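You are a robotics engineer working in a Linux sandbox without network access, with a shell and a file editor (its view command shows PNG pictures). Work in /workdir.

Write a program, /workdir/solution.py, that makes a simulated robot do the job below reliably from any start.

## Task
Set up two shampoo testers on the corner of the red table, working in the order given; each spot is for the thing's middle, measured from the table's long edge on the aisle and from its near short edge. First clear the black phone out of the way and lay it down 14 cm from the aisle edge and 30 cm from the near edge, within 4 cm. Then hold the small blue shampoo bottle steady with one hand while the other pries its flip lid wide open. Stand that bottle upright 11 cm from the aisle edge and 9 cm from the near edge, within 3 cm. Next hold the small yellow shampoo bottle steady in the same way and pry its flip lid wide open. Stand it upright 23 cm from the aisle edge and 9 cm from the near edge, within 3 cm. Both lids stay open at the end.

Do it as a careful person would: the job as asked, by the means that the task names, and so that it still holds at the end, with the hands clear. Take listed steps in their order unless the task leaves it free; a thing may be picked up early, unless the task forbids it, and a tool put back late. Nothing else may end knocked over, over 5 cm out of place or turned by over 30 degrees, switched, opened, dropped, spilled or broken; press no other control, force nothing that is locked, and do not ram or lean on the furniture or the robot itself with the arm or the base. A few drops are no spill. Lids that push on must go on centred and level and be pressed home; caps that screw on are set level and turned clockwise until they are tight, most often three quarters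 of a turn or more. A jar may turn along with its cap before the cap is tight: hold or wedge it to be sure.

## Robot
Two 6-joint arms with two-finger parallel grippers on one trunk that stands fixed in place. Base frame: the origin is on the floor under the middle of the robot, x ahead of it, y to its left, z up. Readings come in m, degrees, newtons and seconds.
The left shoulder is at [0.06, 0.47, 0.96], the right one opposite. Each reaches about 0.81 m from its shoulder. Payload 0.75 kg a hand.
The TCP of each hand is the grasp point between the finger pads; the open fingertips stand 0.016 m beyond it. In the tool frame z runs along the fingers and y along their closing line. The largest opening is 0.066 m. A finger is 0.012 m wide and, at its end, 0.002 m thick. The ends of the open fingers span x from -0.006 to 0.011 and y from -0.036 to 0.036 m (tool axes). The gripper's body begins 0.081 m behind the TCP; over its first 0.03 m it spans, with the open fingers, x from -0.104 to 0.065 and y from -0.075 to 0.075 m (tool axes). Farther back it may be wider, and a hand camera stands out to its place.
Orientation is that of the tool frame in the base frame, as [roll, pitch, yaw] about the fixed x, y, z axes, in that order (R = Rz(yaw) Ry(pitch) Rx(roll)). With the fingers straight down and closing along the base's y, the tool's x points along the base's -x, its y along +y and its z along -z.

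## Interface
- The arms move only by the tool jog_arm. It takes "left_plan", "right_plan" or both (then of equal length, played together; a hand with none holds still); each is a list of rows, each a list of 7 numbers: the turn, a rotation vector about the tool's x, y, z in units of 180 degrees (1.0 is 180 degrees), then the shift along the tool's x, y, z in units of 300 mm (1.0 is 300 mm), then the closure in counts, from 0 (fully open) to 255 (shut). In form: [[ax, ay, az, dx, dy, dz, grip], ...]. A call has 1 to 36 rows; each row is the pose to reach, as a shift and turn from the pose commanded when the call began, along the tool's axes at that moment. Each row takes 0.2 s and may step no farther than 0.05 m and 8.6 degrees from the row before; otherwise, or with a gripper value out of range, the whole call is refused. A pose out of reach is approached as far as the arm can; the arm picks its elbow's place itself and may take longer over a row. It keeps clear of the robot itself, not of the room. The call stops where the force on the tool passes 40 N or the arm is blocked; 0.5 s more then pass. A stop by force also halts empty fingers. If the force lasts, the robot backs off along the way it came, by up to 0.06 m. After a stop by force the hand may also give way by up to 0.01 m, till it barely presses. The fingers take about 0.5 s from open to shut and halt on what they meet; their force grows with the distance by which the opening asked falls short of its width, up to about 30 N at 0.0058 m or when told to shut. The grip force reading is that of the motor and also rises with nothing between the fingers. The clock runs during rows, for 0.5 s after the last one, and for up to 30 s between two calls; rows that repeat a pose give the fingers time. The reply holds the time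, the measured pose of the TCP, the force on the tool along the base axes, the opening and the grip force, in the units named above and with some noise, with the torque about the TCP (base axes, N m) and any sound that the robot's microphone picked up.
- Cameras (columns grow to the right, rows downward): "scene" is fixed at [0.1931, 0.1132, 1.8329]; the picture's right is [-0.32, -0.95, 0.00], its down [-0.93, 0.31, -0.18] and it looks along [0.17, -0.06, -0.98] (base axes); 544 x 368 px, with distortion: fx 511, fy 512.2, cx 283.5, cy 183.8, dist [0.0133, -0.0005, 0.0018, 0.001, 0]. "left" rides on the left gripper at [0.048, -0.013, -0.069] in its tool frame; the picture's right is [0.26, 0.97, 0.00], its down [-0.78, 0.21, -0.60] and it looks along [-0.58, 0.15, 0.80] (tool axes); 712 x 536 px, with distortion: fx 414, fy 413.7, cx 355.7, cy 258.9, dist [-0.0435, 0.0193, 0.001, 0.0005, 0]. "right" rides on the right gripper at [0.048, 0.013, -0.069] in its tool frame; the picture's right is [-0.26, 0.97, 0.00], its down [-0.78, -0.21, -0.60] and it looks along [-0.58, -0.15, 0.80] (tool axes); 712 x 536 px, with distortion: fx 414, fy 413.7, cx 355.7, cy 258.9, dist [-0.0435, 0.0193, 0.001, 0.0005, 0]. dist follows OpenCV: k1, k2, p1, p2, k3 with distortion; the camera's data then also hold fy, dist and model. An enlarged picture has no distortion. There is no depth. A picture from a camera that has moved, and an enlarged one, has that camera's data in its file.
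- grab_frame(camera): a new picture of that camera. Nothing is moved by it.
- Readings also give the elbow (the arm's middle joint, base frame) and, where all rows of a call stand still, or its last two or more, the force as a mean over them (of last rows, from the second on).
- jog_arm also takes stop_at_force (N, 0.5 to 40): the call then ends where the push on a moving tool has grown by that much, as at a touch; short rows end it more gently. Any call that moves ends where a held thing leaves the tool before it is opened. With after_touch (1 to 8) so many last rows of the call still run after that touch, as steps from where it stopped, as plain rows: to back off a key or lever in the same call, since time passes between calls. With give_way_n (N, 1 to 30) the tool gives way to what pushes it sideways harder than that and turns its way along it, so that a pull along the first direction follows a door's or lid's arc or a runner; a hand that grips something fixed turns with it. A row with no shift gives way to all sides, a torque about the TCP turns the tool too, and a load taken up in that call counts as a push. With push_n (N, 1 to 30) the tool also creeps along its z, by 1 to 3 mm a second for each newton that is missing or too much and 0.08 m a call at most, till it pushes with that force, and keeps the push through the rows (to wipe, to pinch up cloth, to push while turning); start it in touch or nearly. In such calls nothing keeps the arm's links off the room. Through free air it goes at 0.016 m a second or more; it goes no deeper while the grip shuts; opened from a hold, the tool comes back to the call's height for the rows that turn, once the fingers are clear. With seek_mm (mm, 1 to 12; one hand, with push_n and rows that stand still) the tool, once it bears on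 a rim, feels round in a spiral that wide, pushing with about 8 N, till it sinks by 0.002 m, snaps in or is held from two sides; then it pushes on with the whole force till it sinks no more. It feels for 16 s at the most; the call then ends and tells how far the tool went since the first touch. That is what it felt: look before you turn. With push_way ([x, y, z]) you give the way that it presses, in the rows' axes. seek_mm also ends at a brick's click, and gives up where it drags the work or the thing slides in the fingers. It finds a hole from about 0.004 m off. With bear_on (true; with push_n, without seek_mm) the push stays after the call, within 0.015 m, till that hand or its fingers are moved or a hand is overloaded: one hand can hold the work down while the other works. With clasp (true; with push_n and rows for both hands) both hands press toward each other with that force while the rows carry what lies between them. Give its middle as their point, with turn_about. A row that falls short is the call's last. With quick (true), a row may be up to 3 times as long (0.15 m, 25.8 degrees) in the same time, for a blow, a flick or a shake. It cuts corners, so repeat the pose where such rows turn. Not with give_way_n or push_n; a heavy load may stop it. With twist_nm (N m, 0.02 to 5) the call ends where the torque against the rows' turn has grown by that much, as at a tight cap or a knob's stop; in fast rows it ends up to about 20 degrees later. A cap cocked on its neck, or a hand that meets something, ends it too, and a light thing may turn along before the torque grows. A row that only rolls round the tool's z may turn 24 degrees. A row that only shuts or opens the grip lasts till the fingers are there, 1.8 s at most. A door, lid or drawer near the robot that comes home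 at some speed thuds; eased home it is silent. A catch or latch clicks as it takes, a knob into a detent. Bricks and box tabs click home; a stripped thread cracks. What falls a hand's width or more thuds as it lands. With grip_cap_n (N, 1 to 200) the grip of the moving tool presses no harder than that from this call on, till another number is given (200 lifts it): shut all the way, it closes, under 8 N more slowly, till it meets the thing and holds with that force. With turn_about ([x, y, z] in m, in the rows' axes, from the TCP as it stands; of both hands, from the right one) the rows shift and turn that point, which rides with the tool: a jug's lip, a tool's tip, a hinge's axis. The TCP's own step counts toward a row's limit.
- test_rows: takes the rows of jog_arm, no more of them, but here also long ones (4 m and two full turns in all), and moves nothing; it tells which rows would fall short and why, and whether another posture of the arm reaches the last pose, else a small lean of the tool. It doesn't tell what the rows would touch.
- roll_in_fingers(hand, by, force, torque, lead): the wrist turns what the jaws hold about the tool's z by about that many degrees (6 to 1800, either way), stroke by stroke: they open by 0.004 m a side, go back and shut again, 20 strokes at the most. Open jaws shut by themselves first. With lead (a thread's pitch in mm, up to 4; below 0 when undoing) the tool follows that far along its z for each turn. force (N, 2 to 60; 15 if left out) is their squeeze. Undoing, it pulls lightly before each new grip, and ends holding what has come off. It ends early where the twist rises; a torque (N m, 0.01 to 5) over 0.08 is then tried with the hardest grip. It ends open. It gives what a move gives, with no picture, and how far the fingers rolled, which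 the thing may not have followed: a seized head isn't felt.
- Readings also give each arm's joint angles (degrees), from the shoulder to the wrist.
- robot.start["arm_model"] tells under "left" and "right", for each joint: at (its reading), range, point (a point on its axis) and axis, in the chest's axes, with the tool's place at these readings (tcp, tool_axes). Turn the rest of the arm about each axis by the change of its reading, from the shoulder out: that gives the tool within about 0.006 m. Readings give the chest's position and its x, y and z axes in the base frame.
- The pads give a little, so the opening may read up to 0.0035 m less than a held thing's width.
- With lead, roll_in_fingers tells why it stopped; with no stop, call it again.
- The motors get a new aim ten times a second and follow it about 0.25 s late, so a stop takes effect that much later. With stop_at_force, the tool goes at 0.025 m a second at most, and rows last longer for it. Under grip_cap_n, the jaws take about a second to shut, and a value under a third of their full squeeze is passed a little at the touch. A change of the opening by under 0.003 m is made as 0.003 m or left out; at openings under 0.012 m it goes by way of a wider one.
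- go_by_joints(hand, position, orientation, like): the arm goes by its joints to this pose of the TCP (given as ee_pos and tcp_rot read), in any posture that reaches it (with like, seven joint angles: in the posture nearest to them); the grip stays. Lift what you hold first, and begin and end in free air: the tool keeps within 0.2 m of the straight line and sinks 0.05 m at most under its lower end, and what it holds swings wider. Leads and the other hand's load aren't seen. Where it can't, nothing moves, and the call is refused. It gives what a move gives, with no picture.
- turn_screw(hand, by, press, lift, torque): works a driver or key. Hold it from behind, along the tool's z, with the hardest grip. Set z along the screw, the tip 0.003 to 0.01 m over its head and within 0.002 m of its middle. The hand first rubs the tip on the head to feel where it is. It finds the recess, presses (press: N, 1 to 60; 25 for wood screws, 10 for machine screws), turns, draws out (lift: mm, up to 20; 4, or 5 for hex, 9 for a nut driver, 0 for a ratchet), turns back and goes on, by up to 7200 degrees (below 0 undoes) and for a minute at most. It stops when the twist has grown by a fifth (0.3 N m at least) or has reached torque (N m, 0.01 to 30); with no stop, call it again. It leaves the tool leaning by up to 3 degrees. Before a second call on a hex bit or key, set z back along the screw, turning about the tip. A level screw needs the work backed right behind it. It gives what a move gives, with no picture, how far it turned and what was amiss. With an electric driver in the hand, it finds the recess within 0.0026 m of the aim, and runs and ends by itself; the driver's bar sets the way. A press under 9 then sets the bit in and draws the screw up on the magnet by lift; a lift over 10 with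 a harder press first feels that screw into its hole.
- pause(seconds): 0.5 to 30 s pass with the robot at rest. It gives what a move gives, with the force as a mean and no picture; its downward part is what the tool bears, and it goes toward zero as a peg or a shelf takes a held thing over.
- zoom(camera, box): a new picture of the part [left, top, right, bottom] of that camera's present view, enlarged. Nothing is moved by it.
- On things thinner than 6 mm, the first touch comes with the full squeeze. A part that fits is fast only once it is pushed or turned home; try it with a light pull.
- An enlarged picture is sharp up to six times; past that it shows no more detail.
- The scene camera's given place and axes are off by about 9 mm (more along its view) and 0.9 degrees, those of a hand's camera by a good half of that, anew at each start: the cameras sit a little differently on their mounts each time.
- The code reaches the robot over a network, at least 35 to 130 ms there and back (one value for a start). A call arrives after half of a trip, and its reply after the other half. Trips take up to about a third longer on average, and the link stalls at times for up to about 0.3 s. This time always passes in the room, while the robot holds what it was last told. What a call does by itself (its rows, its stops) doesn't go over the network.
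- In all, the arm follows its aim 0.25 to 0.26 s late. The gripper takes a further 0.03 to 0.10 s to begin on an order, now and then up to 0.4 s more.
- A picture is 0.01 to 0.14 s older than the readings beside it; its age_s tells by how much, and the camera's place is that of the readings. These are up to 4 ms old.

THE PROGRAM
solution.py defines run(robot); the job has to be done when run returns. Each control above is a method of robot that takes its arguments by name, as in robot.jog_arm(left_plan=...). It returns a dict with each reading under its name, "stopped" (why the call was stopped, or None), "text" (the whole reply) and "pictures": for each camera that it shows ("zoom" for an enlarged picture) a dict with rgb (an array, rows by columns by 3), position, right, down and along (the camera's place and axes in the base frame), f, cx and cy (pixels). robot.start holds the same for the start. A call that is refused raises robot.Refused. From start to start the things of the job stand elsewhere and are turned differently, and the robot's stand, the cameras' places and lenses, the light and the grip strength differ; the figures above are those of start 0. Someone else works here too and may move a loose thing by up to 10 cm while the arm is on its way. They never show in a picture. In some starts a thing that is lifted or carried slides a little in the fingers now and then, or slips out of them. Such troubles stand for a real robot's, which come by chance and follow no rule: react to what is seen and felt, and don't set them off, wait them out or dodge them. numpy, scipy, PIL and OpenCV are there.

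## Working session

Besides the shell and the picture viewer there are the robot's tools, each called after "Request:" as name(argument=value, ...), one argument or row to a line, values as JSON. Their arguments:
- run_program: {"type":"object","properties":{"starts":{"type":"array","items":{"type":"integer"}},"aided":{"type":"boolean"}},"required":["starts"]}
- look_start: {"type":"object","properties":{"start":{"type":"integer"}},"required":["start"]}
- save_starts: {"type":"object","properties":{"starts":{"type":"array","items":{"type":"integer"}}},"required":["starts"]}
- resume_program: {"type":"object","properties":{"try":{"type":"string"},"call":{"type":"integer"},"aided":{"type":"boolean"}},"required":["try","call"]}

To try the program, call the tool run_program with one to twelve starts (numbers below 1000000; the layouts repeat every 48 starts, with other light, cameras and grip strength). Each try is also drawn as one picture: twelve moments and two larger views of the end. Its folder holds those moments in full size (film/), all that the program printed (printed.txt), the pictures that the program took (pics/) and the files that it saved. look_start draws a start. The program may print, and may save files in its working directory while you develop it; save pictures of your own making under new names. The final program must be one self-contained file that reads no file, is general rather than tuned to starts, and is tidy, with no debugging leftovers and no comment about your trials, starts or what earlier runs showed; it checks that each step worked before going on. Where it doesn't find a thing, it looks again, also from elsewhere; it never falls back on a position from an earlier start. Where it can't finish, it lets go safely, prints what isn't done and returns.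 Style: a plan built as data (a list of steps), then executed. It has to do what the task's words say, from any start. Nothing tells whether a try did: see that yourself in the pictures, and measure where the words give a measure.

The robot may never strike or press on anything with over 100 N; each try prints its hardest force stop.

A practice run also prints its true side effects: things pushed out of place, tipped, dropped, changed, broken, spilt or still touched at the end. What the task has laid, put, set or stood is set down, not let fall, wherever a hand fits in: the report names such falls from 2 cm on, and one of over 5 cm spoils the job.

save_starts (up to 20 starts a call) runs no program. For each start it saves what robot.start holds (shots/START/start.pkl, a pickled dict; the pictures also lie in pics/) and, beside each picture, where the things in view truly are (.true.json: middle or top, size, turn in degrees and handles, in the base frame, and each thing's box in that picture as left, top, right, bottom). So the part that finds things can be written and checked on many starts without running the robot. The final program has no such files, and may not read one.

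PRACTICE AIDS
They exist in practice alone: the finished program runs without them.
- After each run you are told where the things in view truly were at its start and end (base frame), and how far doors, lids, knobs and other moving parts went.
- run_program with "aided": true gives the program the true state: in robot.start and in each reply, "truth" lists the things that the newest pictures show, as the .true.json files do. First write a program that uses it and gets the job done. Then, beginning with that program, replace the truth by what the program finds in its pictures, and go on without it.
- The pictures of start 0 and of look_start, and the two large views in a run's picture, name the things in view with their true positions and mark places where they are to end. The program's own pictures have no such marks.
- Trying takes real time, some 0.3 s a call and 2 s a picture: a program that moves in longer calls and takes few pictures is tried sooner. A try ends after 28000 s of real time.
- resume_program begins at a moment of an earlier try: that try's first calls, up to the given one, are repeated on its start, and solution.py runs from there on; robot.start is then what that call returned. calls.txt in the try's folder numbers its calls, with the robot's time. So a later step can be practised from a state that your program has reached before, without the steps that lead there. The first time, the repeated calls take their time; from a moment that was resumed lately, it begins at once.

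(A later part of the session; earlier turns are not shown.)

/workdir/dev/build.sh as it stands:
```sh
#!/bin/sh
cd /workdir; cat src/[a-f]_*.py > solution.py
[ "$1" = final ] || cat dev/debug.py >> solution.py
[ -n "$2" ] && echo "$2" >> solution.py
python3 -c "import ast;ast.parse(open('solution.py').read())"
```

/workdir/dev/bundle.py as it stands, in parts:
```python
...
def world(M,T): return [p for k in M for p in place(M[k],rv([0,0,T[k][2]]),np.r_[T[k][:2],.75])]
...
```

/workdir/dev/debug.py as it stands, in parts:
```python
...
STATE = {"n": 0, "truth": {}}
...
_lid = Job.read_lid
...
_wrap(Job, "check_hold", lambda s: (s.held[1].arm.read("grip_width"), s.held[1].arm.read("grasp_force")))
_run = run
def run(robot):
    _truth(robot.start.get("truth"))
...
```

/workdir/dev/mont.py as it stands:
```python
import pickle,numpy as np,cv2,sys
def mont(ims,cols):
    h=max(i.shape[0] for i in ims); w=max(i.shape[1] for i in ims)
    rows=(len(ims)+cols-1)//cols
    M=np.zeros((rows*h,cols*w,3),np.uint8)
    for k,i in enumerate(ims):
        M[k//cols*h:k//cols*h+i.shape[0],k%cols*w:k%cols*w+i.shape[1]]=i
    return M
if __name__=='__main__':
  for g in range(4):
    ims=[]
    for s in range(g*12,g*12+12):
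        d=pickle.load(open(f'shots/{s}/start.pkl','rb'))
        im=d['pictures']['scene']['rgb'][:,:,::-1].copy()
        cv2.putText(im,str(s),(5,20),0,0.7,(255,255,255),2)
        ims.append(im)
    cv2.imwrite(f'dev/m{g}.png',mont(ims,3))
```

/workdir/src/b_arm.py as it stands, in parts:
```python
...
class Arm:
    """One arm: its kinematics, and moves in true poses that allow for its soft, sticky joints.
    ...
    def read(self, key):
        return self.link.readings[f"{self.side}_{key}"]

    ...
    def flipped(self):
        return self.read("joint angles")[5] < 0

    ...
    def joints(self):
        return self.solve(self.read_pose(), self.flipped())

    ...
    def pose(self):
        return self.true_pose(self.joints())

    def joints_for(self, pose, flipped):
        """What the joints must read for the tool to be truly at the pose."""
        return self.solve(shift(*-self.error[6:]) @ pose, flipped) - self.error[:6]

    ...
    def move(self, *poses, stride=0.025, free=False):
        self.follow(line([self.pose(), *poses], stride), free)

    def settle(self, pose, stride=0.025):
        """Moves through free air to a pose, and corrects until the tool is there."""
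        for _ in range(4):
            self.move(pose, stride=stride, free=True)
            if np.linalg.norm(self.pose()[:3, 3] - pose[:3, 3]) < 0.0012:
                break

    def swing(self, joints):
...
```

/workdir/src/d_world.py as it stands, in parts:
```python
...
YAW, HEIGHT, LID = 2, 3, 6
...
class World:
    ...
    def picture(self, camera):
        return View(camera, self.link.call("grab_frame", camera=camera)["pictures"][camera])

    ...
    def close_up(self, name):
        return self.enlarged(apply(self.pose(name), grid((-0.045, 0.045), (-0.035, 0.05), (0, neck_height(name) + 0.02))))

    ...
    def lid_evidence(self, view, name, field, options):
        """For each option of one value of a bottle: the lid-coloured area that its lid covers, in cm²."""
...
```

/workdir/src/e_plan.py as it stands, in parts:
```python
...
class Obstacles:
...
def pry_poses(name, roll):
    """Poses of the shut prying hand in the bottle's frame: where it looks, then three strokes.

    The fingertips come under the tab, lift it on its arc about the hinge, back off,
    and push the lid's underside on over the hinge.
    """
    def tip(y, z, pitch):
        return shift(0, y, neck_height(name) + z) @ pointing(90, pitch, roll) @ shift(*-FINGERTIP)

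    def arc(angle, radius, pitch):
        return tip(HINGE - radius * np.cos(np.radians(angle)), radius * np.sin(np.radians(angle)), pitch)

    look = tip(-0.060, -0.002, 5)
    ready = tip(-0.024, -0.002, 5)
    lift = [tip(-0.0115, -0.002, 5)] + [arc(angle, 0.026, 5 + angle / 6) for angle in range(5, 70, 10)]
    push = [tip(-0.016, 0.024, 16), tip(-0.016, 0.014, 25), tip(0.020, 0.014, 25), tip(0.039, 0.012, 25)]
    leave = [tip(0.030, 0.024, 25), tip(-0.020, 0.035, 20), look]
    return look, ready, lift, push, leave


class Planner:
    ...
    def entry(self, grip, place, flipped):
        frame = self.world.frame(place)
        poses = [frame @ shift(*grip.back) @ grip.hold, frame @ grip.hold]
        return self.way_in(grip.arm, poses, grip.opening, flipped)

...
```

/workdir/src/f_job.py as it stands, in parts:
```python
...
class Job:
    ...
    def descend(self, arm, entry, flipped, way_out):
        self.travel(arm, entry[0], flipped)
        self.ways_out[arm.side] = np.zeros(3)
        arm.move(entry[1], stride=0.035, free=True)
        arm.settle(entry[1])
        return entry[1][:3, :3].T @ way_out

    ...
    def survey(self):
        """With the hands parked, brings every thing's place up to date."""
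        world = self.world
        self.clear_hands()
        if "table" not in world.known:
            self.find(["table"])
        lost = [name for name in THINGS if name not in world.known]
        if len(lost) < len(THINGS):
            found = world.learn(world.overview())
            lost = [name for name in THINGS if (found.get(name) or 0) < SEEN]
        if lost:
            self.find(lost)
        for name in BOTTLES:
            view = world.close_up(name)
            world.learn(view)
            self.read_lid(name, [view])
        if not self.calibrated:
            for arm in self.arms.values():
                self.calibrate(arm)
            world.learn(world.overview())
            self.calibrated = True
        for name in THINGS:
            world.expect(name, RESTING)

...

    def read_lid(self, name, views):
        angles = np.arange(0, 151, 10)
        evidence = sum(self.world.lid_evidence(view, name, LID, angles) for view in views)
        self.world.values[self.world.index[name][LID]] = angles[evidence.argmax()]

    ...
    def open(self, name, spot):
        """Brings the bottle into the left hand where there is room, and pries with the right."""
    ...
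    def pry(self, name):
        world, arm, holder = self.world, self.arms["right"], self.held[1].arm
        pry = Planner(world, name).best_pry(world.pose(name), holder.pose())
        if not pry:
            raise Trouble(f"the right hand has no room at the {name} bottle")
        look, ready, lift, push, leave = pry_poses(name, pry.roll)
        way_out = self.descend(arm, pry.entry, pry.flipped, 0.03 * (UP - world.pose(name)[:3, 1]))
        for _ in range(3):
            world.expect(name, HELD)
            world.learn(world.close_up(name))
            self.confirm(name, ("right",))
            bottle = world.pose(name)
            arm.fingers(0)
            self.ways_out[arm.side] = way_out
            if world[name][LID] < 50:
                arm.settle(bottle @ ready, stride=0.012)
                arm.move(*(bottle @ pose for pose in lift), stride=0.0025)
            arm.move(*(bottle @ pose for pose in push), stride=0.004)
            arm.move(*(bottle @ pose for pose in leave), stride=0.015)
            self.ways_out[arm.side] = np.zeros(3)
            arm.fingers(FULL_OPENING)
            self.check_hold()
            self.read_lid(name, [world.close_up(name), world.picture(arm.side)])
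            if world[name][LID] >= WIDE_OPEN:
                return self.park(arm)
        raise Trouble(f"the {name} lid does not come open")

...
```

```bash
cd /workdir && cat runs/013_start0/log.txt | cut -c1-220 | head -220
```

```text
[0] survey  t 0.0
[2] find ['table'] t 3.6
[3]   look scene t0.86  tab [0. 0.]
[3] find ['phone', 'blue', 'yellow'] t 3.6
[4]   look scene t0.87 p0.80 b0.68 y0.76  p(138,142,52)e[-1,0,1] b(90,324,-89)e[-0,-1,1] y(229,324,-90)e[-1,-1,0] tab [0.2 0. ]
[5]   look scene t- p- b0.67 y-  p(138,142,52)e[-1,0,1] b(90,324,-90)e[-0,-1,-0] y(229,324,-89)e[-1,-1,1] tab [0.6 0. ]
[6]   look scene t- p- b- y0.72  p(138,142,52)e[-1,0,1] b(90,324,-90)e[-0,-1,-0] y(229,324,-91)e[-1,-1,-0] tab [0.6 0.3]
[8]   look left t0.85 p0.79 b0.60 y0.82  p(138,142,52)e[-1,0,1] b(90,325,-90)e[-0,-0,-0] y(229,325,-91)e[-1,-0,-1] tab [0.8 0.3]
[10]   look left t0.63 p0.82 b0.67 y0.69  p(138,143,52)e[-1,1,1] b(89,325,-90)e[-1,-0,-0] y(229,325,-90)e[-1,-0,-0] tab [0.8 0.3]
[12]   look left t0.84 p0.78 b0.56 y0.79  p(138,142,52)e[-1,0,1] b(89,325,-90)e[-1,0,-0] y(229,325,-90)e[-1,-0,-0] tab [0.8 0.3]
[15]   look right t0.83 p0.84 b- y0.54  p(138,142,52)e[-1,0,1] b(89,325,-90)e[-1,0,-0] y(229,325,-90)e[-1,0,-1] tab [0.8 0.2]
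[17]   look right t0.85 p0.82 b0.59 y0.54  p(138,142,52)e[-1,0,1] b(89,325,-90)e[-1,0,-0] y(229,325,-90)e[-1,0,-1] tab [0.9 0.2]
[19]   look right t0.83 p0.82 b0.50 y0.70  p(138,142,52)e[-1,-0,1] b(89,325,-90)e[-1,0,-0] y(229,325,-90)e[-1,0,-1] tab [0.9 0.2]
[21]   look scene t0.87 p0.79 b0.69 y0.77  p(138,142,52)e[-1,-0,1] b(89,325,-90)e[-1,0,-0] y(229,325,-90)e[-1,0,-1] tab [1.1 0.2]
[21] slide phone t 30.6
[21] reach_for phone right az20 p46 o46 (14,14,52)>(30,14,52) c1.0 t 30.6
[23]     jog right 9 [0.4248, -0.02, 0.8131] [-0.6, -1.9, -2.2] 0.066
[24]     jog right 4 [0.4257, -0.0169, 0.8153] [3.7, 8.0, -4.0] 0.066
[25]     jog right 4 [0.4247, -0.0186, 0.8138] [0.0, -0.8, -2.8] 0.066
[26]   look scene t0.87 p0.85 b0.71 y0.78  p(138,142,52)e[-1,-0,1] b(90,325,-90)e[-0,0,-0] y(230,325,-90)e[-0,0,-1] tab [1.4 0.4]
[27]   look right t0.86 p0.81 b- y0.28  p(139,140,52)e[-0,-2,0] b(90,325,-90)e[-0,-0,-0] y(230,325,-90)e[-0,-0,-1] tab [1.4 0.4]
[28]     jog right 4 [0.4252, -0.0183, 0.8145] [4.2, 8.6, -2.7] 0.046
[29]     jog right 7 [0.4267, -0.0207, 0.7792] [0.8, 3.0, -1.6] 0.046
[30]     jog right 4 [0.4268, -0.0204, 0.7814] [1.3, 5.2, -1.7] 0.046
[31]     jog right 6 [0.43, -0.0173, 0.7764] [-2.5, -4.9, 7.0] 0.0462
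[32]     jog right 19 [0.5901, -0.0183, 0.7766] [-4.2, -3.7, 5.1] 0.046
[32] survey  t 50.1
[33]     jog right 6 [0.5892, -0.019, 0.8184] [-6.3, -6.4, -0.5] 0.046
[34]     jog right 10 [0.5883, -0.0196, 1.0002] [-0.8, -1.8, -4.4] 0.046
[36]     jog right 4 [0.305, -0.441, 1.0589] [8.5, 1.1, 1.3] 0.066
[37]   look scene t0.87 p0.86 b0.70 y0.78  p(297,149,56)e[-1,1,1] b(90,325,-90)e[-0,-0,-0] y(230,325,-90)e[-0,0,-1] tab [1.7 0.6]
[38]   look scene t- p- b0.66 y-  p(297,149,56)e[-1,1,1] b(89,325,-90)e[-1,-0,-0] y(229,325,-90)e[-1,0,-1] tab [2.1 0.6]
[39]   look scene t- p0.84 b- y0.72  p(297,149,56)e[-1,1,1] b(89,325,-90)e[-1,-0,-0] y(229,325,-91)e[-1,-0,-1] tab [2.1 0.8]
[39] open blue t 58.4
[39] carry blue left az-90 p15 o66 (9,33,-90)>(10,22,-75) c0.8 t 58.4
[39] reach_for blue left az-90 p15 o66 (9,33,-90)>(10,22,-75) c0.8 t 58.4
[41]     jog left 7 [0.3759, 0.2517, 0.8991] [-3.4, -0.8, 0.6] 0.066
[42]     jog left 4 [0.3753, 0.2517, 0.8985] [-3.6, 0.8, -1.5] 0.066
[43]   look scene t0.87 p0.86 b0.70 y0.79  p(297,149,56)e[-1,1,1] b(90,325,-90)e[-0,-0,-0] y(230,325,-91)e[-0,0,-1] tab [2.4 0.9]
[44]   look left t0.83 p0.84 b0.57 y0.39  p(297,149,56)e[-1,1,1] b(89,325,-91)e[-1,0,-1] y(229,325,-91)e[-1,0,-1] tab [2.4 0.9]
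[45]     jog left 9 [0.3768, 0.1797, 0.8809] [-0.7, -0.2, -1.2] 0.066
[46]     jog left 5 [0.3773, 0.166, 0.8763] [-0.1, -0.5, -2.8] 0.066
[47]     jog left 4 [0.3774, 0.166, 0.8763] [0.3, -0.1, -0.7] 0.0361
[47] check_hold (0.0361, 30.1) t 74.2
[48]     jog left 6 [0.3766, 0.1675, 0.8873] [6.7, -2.7, -5.8] 0.0361
[49]     jog left 14 [0.3855, 0.0627, 0.8859] [-4.8, 2.3, -1.8] 0.0361
[49] check_hold (0.0361, 29.5) t 79.3
[50]     jog left 6 [0.3876, 0.0621, 0.8752] [-5.5, 2.2, 0.2] 0.0361
[50] pry blue t 81.1
[52]     jog right 7 [0.316, 0.0456, 0.9271] [-0.3, 1.2, -2.4] 0.066
[53]     jog right 4 [0.3161, 0.0459, 0.9278] [-0.3, 2.8, -2.3] 0.066
[54]     jog right 4 [0.3173, 0.0454, 0.9278] [0.4, 2.1, -1.6] 0.066
[55]     jog right 4 [0.3174, 0.0455, 0.928] [0.6, 2.3, -2.2] 0.066
[56]   look scene t- p- b0.65 y0.55  p(297,149,56)e[-1,1,1] b(100,219,-74)e[-1,-1,-0] y(229,325,-91)e[-1,-0,-1] tab [2.7 0.9]
[57]   look right t- p- b0.48 y-  p(297,149,56)e[-1,1,1] b(99,219,-74)e[-2,-1,-0] y(229,325,-91)e[-1,-0,-1] tab [2.7 0.9]
[58]     jog right 4 [0.3175, 0.0455, 0.9282] [0.0, 0.0, -1.4] 0.0
[59]     jog right 6 [0.3518, 0.0535, 0.9285] [0.2, -0.8, -2.0] 0.0
[60]     jog right 4 [0.3518, 0.0534, 0.9288] [-0.1, 0.2, -3.5] 0.0
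[61]     jog right 22 [0.3777, 0.0614, 0.9619] [-1.5, 1.8, 0.1] 0.0
[62]     jog right 24 [0.4117, 0.0708, 0.9483] [-3.9, -4.2, -2.1] 0.0
[63]     jog right 12 [0.317, 0.043, 0.9291] [0.7, -2.2, -1.1] 0.0
[64]     jog right 4 [0.317, 0.043, 0.9295] [0.6, -1.2, -0.9] 0.066
[64] check_hold (0.0361, 29.9) t 110.6
[66]   lid blue 150.0 150.0
[67]     jog right 7 [0.3164, 0.0406, 1.0584] [0.3, -4.4, -2.2] 0.066
[68] stand blue t 115.7
[68] carry blue left az-74 p15 o66 (10,22,-74)>(9,11,-70) c0.5 t 115.7
[68] check_hold (0.0361, 30.1) t 115.7
[69]     jog left 6 [0.3859, 0.0625, 0.8839] [-3.0, 3.0, -3.9] 0.0361
[70]     jog left 14 [0.3769, -0.0459, 0.8829] [-0.1, 0.9, -6.9] 0.0361
[70] check_hold (0.0361, 30.3) t 121.0
[71]     jog left 6 [0.3785, -0.0479, 0.8742] [4.9, -5.0, -3.2] 0.0361
[71] survey  t 122.8
[72]     jog left 4 [0.3784, -0.0478, 0.874] [0.3, -1.1, -1.4] 0.046
[73]     jog left 4 [0.3786, -0.0478, 0.8742] [0.9, 1.4, 1.7] 0.066
[74]     jog left 8 [0.3487, 0.0329, 0.8963] [-0.2, -2.1, -3.0] 0.066
[75]     jog left 7 [0.3498, 0.0345, 1.0315] [0.8, -0.8, -0.5] 0.066
[77]   look scene t0.86 p0.86 b0.67 y0.78  p(297,149,56)e[-1,1,1] b(91,110,-68,L150)e[-1,0,1,l150] y(229,325,-91)e[-1,-0,-1] tab [2.7 1. ]
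[78]   look scene t0.62 p0.78 b0.59 y-  p(297,148,56)e[-1,0,1] b(91,109,-68,L150)e[-1,-1,1,l150] y(229,324,-91)e[-1,-1,-1] tab [2.7 1. ]
[78]   lid blue 140.0 150.0
[79]   look scene t- p0.82 b- y0.72  p(297,148,56)e[-1,0,1] b(91,109,-68,L140)e[-1,-1,1,l150] y(229,324,-90)e[-1,-1,-1] tab [2.7 1.3]
[79] open yellow t 134.2
[79] carry yellow left az-90 p40 o66 (23,33,-90)>(14,26,-75) c0.7 t 134.2
[79] reach_for yellow left az-90 p40 o66 (23,33,-90)>(14,26,-75) c0.7 t 134.2
[81]     jog left 6 [0.5185, 0.2381, 0.9255] [11.6, -1.2, -1.4] 0.066
[82]     jog left 4 [0.5187, 0.2365, 0.9258] [1.4, -1.0, -0.9] 0.066
[83]     jog left 4 [0.519, 0.2364, 0.9263] [0.9, -0.4, -1.5] 0.066
[84]   look scene t0.85 p0.86 b0.66 y0.78  p(297,149,56)e[-1,1,1] b(92,109,-68,L140)e[-0,-1,1,l150] y(229,325,-90)e[-1,-0,-1] tab [2.7 1.4]
[85]   look left t0.72 p0.78 b0.47 y0.56  p(297,148,56)e[-1,0,1] b(92,109,-67,L140)e[-0,-1,2,l150] y(229,324,-90)e[-1,-1,-1] tab [2.7 1.4]
[86]     jog left 9 [0.5186, 0.1771, 0.8788] [-5.6, 1.5, -2.0] 0.066
[87]     jog left 5 [0.5194, 0.1651, 0.8705] [13.4, -5.3, -1.4] 0.066
[88]     jog left 4 [0.5195, 0.1677, 0.8691] [5.8, -0.8, -2.5] 0.066
[89]     jog left 4 [0.5195, 0.1663, 0.872] [5.7, -1.9, -0.9] 0.066
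[90]     jog left 4 [0.5192, 0.1669, 0.869] [-9.6, 2.4, -2.6] 0.066
[91]     jog left 4 [0.5194, 0.1668, 0.8695] [-2.9, -0.1, 0.5] 0.0354
[91] check_hold (0.0354, 29.9) t 155.3
[92]     jog left 6 [0.5194, 0.1672, 0.8783] [12.1, -2.8, -5.0] 0.0354
[93]     jog left 15 [0.43, 0.0972, 0.8803] [9.7, -4.5, -5.5] 0.0354
[93] check_hold (0.0354, 30.1) t 160.7
[94]     jog left 6 [0.431, 0.0976, 0.8688] [1.2, -0.9, -1.4] 0.0354
[94] survey  t 162.5
[95]     jog left 4 [0.4309, 0.0976, 0.8688] [-0.2, -1.2, -2.5] 0.0465
[96]     jog left 4 [0.431, 0.0977, 0.8688] [-0.1, 0.1, -2.3] 0.066
[97]     jog left 8 [0.4144, 0.1628, 0.9265] [3.8, -3.6, -2.6] 0.066
[98]     jog left 6 [0.4154, 0.1612, 1.0043] [-1.3, -1.6, -4.2] 0.066
[100]   look scene t0.86 p0.86 b0.67 y0.77  p(297,149,56)e[-1,1,1] b(92,109,-67,L140)e[-0,-1,2,l150] y(142,254,-75)e[0,-0,-1] tab [2.7 1.8]
[101]   look scene t0.74 p0.77 b0.55 y-  p(297,148,56)e[-1,0,1] b(92,109,-67,L140)e[-0,-1,2,l150] y(142,254,-75)e[0,-0,-1] tab [2.7 1.8]
[101]   lid blue 140.0 150.0
[102]   look scene t- p0.76 b- y0.73  p(297,148,56)e[-1,0,1] b(92,109,-67,L140)e[-0,-1,2,l150] y(141,253,-74)e[-1,-1,1] tab [2.7 2.1]
[102] open yellow t 171.5
[102] carry yellow left az-74 p15 o66 (14,25,-74)>(14,26,-75) c0.3 t 171.5
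[102] reach_for yellow left az-74 p15 o66 (14,25,-74)>(14,26,-75) c0.3 t 171.5
[104]     jog left 8 [0.4055, 0.1804, 0.8928] [-0.8, 0.4, -0.1] 0.066
[105]     jog left 4 [0.4045, 0.1794, 0.8928] [-1.0, 1.3, 2.6] 0.066
[106]     jog left 4 [0.4043, 0.1793, 0.8902] [0.0, 0.5, -2.5] 0.066
[107]   look scene t0.85 p0.86 b0.69 y0.74  p(297,148,56)e[-1,0,1] b(92,109,-67,L140)e[-0,-1,2,l150] y(142,253,-74)e[-0,-1,1] tab [2.7 2.4]
[108]   look left t0.82 p0.83 b0.56 y0.41  p(297,148,56)e[-1,0,1] b(92,109,-67,L140)e[-0,-1,2,l150] y(142,253,-74)e[-0,-1,1] tab [2.7 2.4]
[109]     jog left 9 [0.4258, 0.1091, 0.8686] [-2.7, 1.0, -2.0] 0.066
[110]     jog left 5 [0.4293, 0.0971, 0.8654] [-0.9, 1.7, -4.9] 0.066
[111]     jog left 4 [0.4289, 0.096, 0.8689] [1.0, -1.5, -4.6] 0.066
[112]     jog left 4 [0.4294, 0.0966, 0.8679] [-2.4, 0.7, -4.0] 0.066
[113]     jog left 4 [0.429, 0.0965, 0.8678] [-0.5, 1.1, -0.3] 0.0338
[113] check_hold (0.0338, 29.9) t 192.2
[114]     jog left 6 [0.43, 0.0967, 0.8766] [5.2, -2.6, -4.4] 0.0338
[115]     jog left 5 [0.4257, 0.0977, 0.8754] [1.7, -2.2, -5.5] 0.0338
[115] check_hold (0.0338, 29.8) t 195.5
[116]     jog left 6 [0.4276, 0.0974, 0.8677] [-3.5, 0.1, 0.9] 0.0338
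[116] pry yellow t 197.3
[118]     jog right 8 [0.357, 0.0794, 0.9207] [0.4, 2.6, -1.0] 0.066
[119]     jog right 4 [0.3571, 0.0795, 0.9194] [0.7, 2.6, -2.8] 0.066
[120]   look scene t- p0.74 b- y0.71  p(297,148,56)e[-1,0,1] b(92,109,-67,L140)e[-0,-1,2,l150] y(138,254,-74)e[-2,-1,2,t1] tab [2.7 2.6]
[121]   look right t- p- b- y0.51  p(297,148,56)e[-1,0,1] b(92,109,-67,L140)e[-0,-1,2,l150] y(139,254,-74)e[-1,-1,1,t1] tab [2.7 2.6]
[122]     jog right 4 [0.3572, 0.0795, 0.9196] [0.7, 3.6, -2.2] 0.0
[123]     jog right 6 [0.389, 0.0879, 0.9175] [0.4, 1.8, -2.4] 0.0
[124]     jog right 4 [0.3898, 0.088, 0.9221] [-3.3, -12.7, 0.0] 0.0
[125]     jog right 4 [0.3894, 0.0891, 0.9183] [-0.2, 0.5, -1.8] 0.0
[126]     jog right 4 [0.3898, 0.0886, 0.9231] [-3.9, -13.6, 1.8] 0.0
[127]     jog right 23 [0.4187, 0.0963, 0.9535] [3.7, 10.5, 1.6] 0.0
[128]     jog right 25 [0.4507, 0.1054, 0.9382] [-1.3, 5.0, -0.1] 0.0
[129]     jog right 12 [0.3549, 0.0791, 0.9171] [2.0, 12.2, -3.9] 0.0
[130]     jog right 4 [0.355, 0.0787, 0.9167] [-1.3, -1.8, 0.2] 0.066
[130] check_hold (0.0338, 30.6) t 228.3
[132]   lid yellow 150.0 150.0
[133]     jog right 8 [0.3548, 0.0771, 1.0585] [-0.1, 0.3, -2.1] 0.066
[134] stand yellow t 233.6
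[134] carry yellow left az-74 p15 o66 (14,25,-74)>(9,23,-100) c0.4 t 233.6
[134] check_hold (0.0338, 30.1) t 233.6
[135]     jog left 6 [0.4262, 0.0968, 0.8745] [8.2, -3.3, -9.1] 0.0338
[136]     jog left 10 [0.3776, 0.0729, 0.8788] [-5.2, 2.9, -0.9] 0.0338
[136] check_hold (0.0338, 29.8) t 237.9
[137]     jog left 7 [0.3802, 0.0707, 0.868] [3.4, -2.8, -1.7] 0.0338
[137] survey  t 239.9
[138]     jog left 4 [0.3801, 0.0707, 0.8679] [-2.4, 1.1, 0.5] 0.0458
[139]     jog left 4 [0.3801, 0.0706, 0.868] [0.7, 0.1, -0.9] 0.0658
[140]     jog left 8 [0.395, 0.1551, 0.8896] [2.9, -0.6, -4.3] 0.0658
[141]     jog left 8 [0.3956, 0.1539, 1.0324] [9.8, -1.9, -1.5] 0.0658
[143]   look scene t0.85 p0.86 b0.68 y0.81  p(297,148,56)e[-1,0,1] b(92,109,-67,L140)e[-0,-1,2,l150] y(90,229,-100,L150)e[-1,-1,1,l150] tab [2.7 2.6]
[144]   look scene t0.79 p0.77 b0.55 y0.75  p(297,148,56)e[-1,0,1] b(92,109,-67,L140)e[-0,-1,2,l150] y(90,229,-101,L150)e[-1,-1,0,l150] tab [2.7 2.6]
[144]   lid blue 140.0 150.0
[145]   look scene t- p- b0.43 y0.69  p(297,148,56)e[-1,0,1] b(92,109,-67,L140)e[-0,-1,2,l150] y(90,229,-100,L150)e[-1,-1,1,l150] tab [2.7 2.6]
[145]   lid yellow 150.0 150.0
```

```bash
cd /workdir && cat dev/lay.py; cat dev/shape.py | head -30; cat runs/013_start0/printed.txt; ls runs/013_start0 | head -60
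```

```text
import sys; sys.path.insert(0,'/workdir/dev')
from shape import *
from mont import mont
ims=[]
for s in range(48):
    T=start_truth(s); im=np.full((165,170,3),255,np.uint8); c=T['table'][:2]
    def px(P): P=np.array(P)[...,:2]; return np.round(np.stack([165-(P[...,1])*380,160-(P[...,0])*380],-1)).astype(np.int32)
    cv2.rectangle(im,tuple(px([0,0])),tuple(px([.41,.42])),(0,0,200),1)
    for g in[(.3,.14),(.09,.11),(.09,.23)]: cv2.drawMarker(im,tuple(px(g)),(0,160,0),0,8)
    for k,pts,col in(('phone',phone()[0][1],(0,0,0)),('blue',ring(.035,.02,0),(200,60,0)),('yellow',ring(.033,.02,0),(0,170,220))):
        if k in T:
            R=rv([0,0,T[k][2]]); cv2.fillConvexPoly(im,cv2.convexHull(px(pts@R.T+np.r_[T[k][:2]-c,0])),col)
            if k!='phone': cv2.line(im,tuple(px(T[k][:2]-c)),tuple(px(T[k][:2]-c+(R@[0,-.035,0])[:2])),(0,0,255),1)
    cv2.putText(im,f'{s} {c[0]:.2f} {c[1]:.2f}',(2,12),0,.4,(0,0,0),1); ims.append(im)
cv2.imwrite('dev/v.png',mont(ims,8))
from vis import *
# bottle frame: x wide axis, tab toward -y
SH={'blue':dict(rings=[(0,.0275,.0165),(.04,.030,.018),(.09,.033,.0195),(.135,.035,.02),(.150,.032,.019),(.162,.0215,.0155)],top=.18,body='navy',lid='cyan'),
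    'yellow':dict(rings=[(0,.029,.018),(.03,.033,.02),(.07,.032,.0195),(.11,.028,.018),(.14,.024,.0165),(.152,.0215,.0155)],top=.17,body='yellow',lid='brown')}
def bottle(sh,lid=(.021,.015,.0205,.0145,2.8),n=2.8):
    R=[ring(a,b,z,n) for z,a,b in sh['rings']]+[ring(lid[0],lid[1],sh['top'],lid[4])]
    P=[(sh['body'],np.r_[a,b]) for a,b in zip(R,R[1:])]
    P.append((sh['lid'],np.r_[R[-1],ring(lid[2],lid[3],sh['top']+.01,lid[4])]))
    P.append((sh['lid'],box((-.008,.008),(-.019,-.014),(sh['top']+.0055,sh['top']+.0085))))
    return P
def phone(r=.01):
    t=np.radians(np.arange(0,91,22.5)); q=np.c_[.037-r+r*np.cos(t),.077-r+r*np.sin(t)]
    q=np.concatenate([q*[a,b] for a in(1,-1) for b in(1,-1)])
    return [('phone',np.concatenate([np.c_[q,np.full(len(q),z)] for z in(0.001,.008)]))]
def table(trim=.012,z=0.):
    a=np.linspace(trim,.47,7); P=[]
    for s,e in zip(a,a[1:]): P+=[('table',np.array([[e,trim,z],[s,trim,z]])),('table',np.array([[trim,s,z],[trim,e,z]]))]
    return P
FING=[(.016,-.0035,.0085,0,.0025),(-.034,-.022,.017,.004,.021),(-.06,-.032,.0215,.006,.031)]
def fingers(width,F=FING):
    return [('finger',np.array([[x,sg*(width/2+y),z] for z,x0,x1,y0,y1 in F[:2] for x in(x0,x1) for y in(y0,y1)])) for sg in(1,-1)]
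def place(P,R,t): return [(k,v@R.T+t) for k,v in P]
def truth_of(T):
    o={}
    for t in T or []:
        if t['name']=='shampoo bottle': o['blue' if t['size'][2]>.175 else 'yellow']=np.r_[t['centre'][:2],t['yaw']]
        if t['name']=='black phone': o['phone']=np.r_[t['centre'][:2],t['yaw']]
        if t['name'].startswith('red table'): o['table']=np.r_[np.array(t['top'][:2])-[.29,.17],0]
    return o
def start_truth(s):
All steps are done.
calls.txt
film
film.png
lid005_scene.jpg
lid006_scene.jpg
lid038_scene.jpg
lid039_scene.jpg
lid065_scene.jpg
lid066_right.jpg
lid078_scene.jpg
lid079_scene.jpg
lid101_scene.jpg
lid102_scene.jpg
lid131_scene.jpg
lid132_right.jpg
lid144_scene.jpg
lid145_scene.jpg
log.txt
pics
printed.txt
solution.py
v003_scene.jpg
v003_scene.pkl
v004_scene.jpg
v004_scene.pkl
v005_scene.jpg
v005_scene.pkl
v006_scene.jpg
v006_scene.pkl
v008_left.jpg
v008_left.pkl
v010_left.jpg
v010_left.pkl
v012_left.jpg
v012_left.pkl
v015_right.jpg
v015_right.pkl
v017_right.jpg
v017_right.pkl
v019_right.jpg
v019_right.pkl
v021_scene.jpg
v021_scene.pkl
v026_scene.jpg
v026_scene.pkl
v027_right.jpg
v027_right.pkl
v037_scene.jpg
v037_scene.pkl
v038_scene.jpg
v038_scene.pkl
v039_scene.jpg
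v039_scene.pkl
v043_scene.jpg
v043_scene.pkl
v044_left.jpg
v044_left.pkl
v056_scene.jpg
v056_scene.pkl
v057_right.jpg
```

```bash
cd /workdir && python3 - <<'E'
import re
def sub(f,a,b):
    s=open(f).read(); assert s.count(a)==1,(f,a,s.count(a)); open(f,'w').write(s.replace(a,b))
sub('src/f_job.py',"self.read_lid(name, [world.close_up(name), world.picture(arm.side)])","self.read_lid(name, world.close_up(name))")
sub('src/f_job.py',"self.read_lid(name, [view])","self.read_lid(name, view)")
sub('src/f_job.py',"""    def read_lid(self, name, views):
        angles = np.arange(0, 151, 10)
        evidence = sum(self.world.lid_evidence(view, name, LID, angles) for view in views)
""","""    def read_lid(self, name, view):
        angles = np.arange(0, 151, 10)
        evidence = self.world.lid_evidence(view, name, LID, angles)
""")
sub('dev/debug.py',"""def read_lid(self, name, views):
    _lid(self, name, views)
    for v in views: cv2""","""def read_lid(self, name, v):
    _lid(self, name, v)
    cv2""")
sub('src/b_arm.py',"""        for _ in range(4):
            self.move(pose, stride=stride, free=True)
            if np.linalg.norm(self.pose()[:3, 3] - pose[:3, 3]) < 0.0012:
                break
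""","""        for tolerance in (0.0015, 0.0025, 0.0025):
            self.move(pose, stride=stride, free=True)
            if np.linalg.norm(self.pose()[:3, 3] - pose[:3, 3]) < tolerance:
                break
""")
sub('src/f_job.py',"""        arm.move(entry[1], stride=0.035, free=True)
        arm.settle(entry[1])
""","""        arm.settle(entry[1], stride=0.035)
""")
sub('src/e_plan.py',"""    ready = tip(-0.024, -0.002, 5)
    lift = [tip(-0.0115, -0.002, 5)]""","""    ready = tip(-0.024, -0.004, 5)
    lift = [tip(-0.012, -0.004, 5)]""")
# log of desired against achieved joints
s=open('dev/debug.py').read()
s=s.replace("_run = run\n",'''_follow = Arm.follow
LAG = []
def follow(self, path, free=False):
    a = self.joints(); trim = self.trim.copy()
    _follow(self, path, free)
    LAG.append(dict(side=self.side, free=free, start=a, path=np.array([self.joints_for(p, self.flipped()) for p in path]), end=self.joints(), trim=trim, n=STATE["n"], closure=self.closure))
    pickle.dump(LAG, open("lag.pkl", "wb"))
Arm.follow = follow
_run = run
''')
open('dev/debug.py','w').write(s)
E
dev/build.sh dev "VERBOSE=True; MOST_TRIES=5"; python3 dev/lay.py
```

```text
(no output)
```

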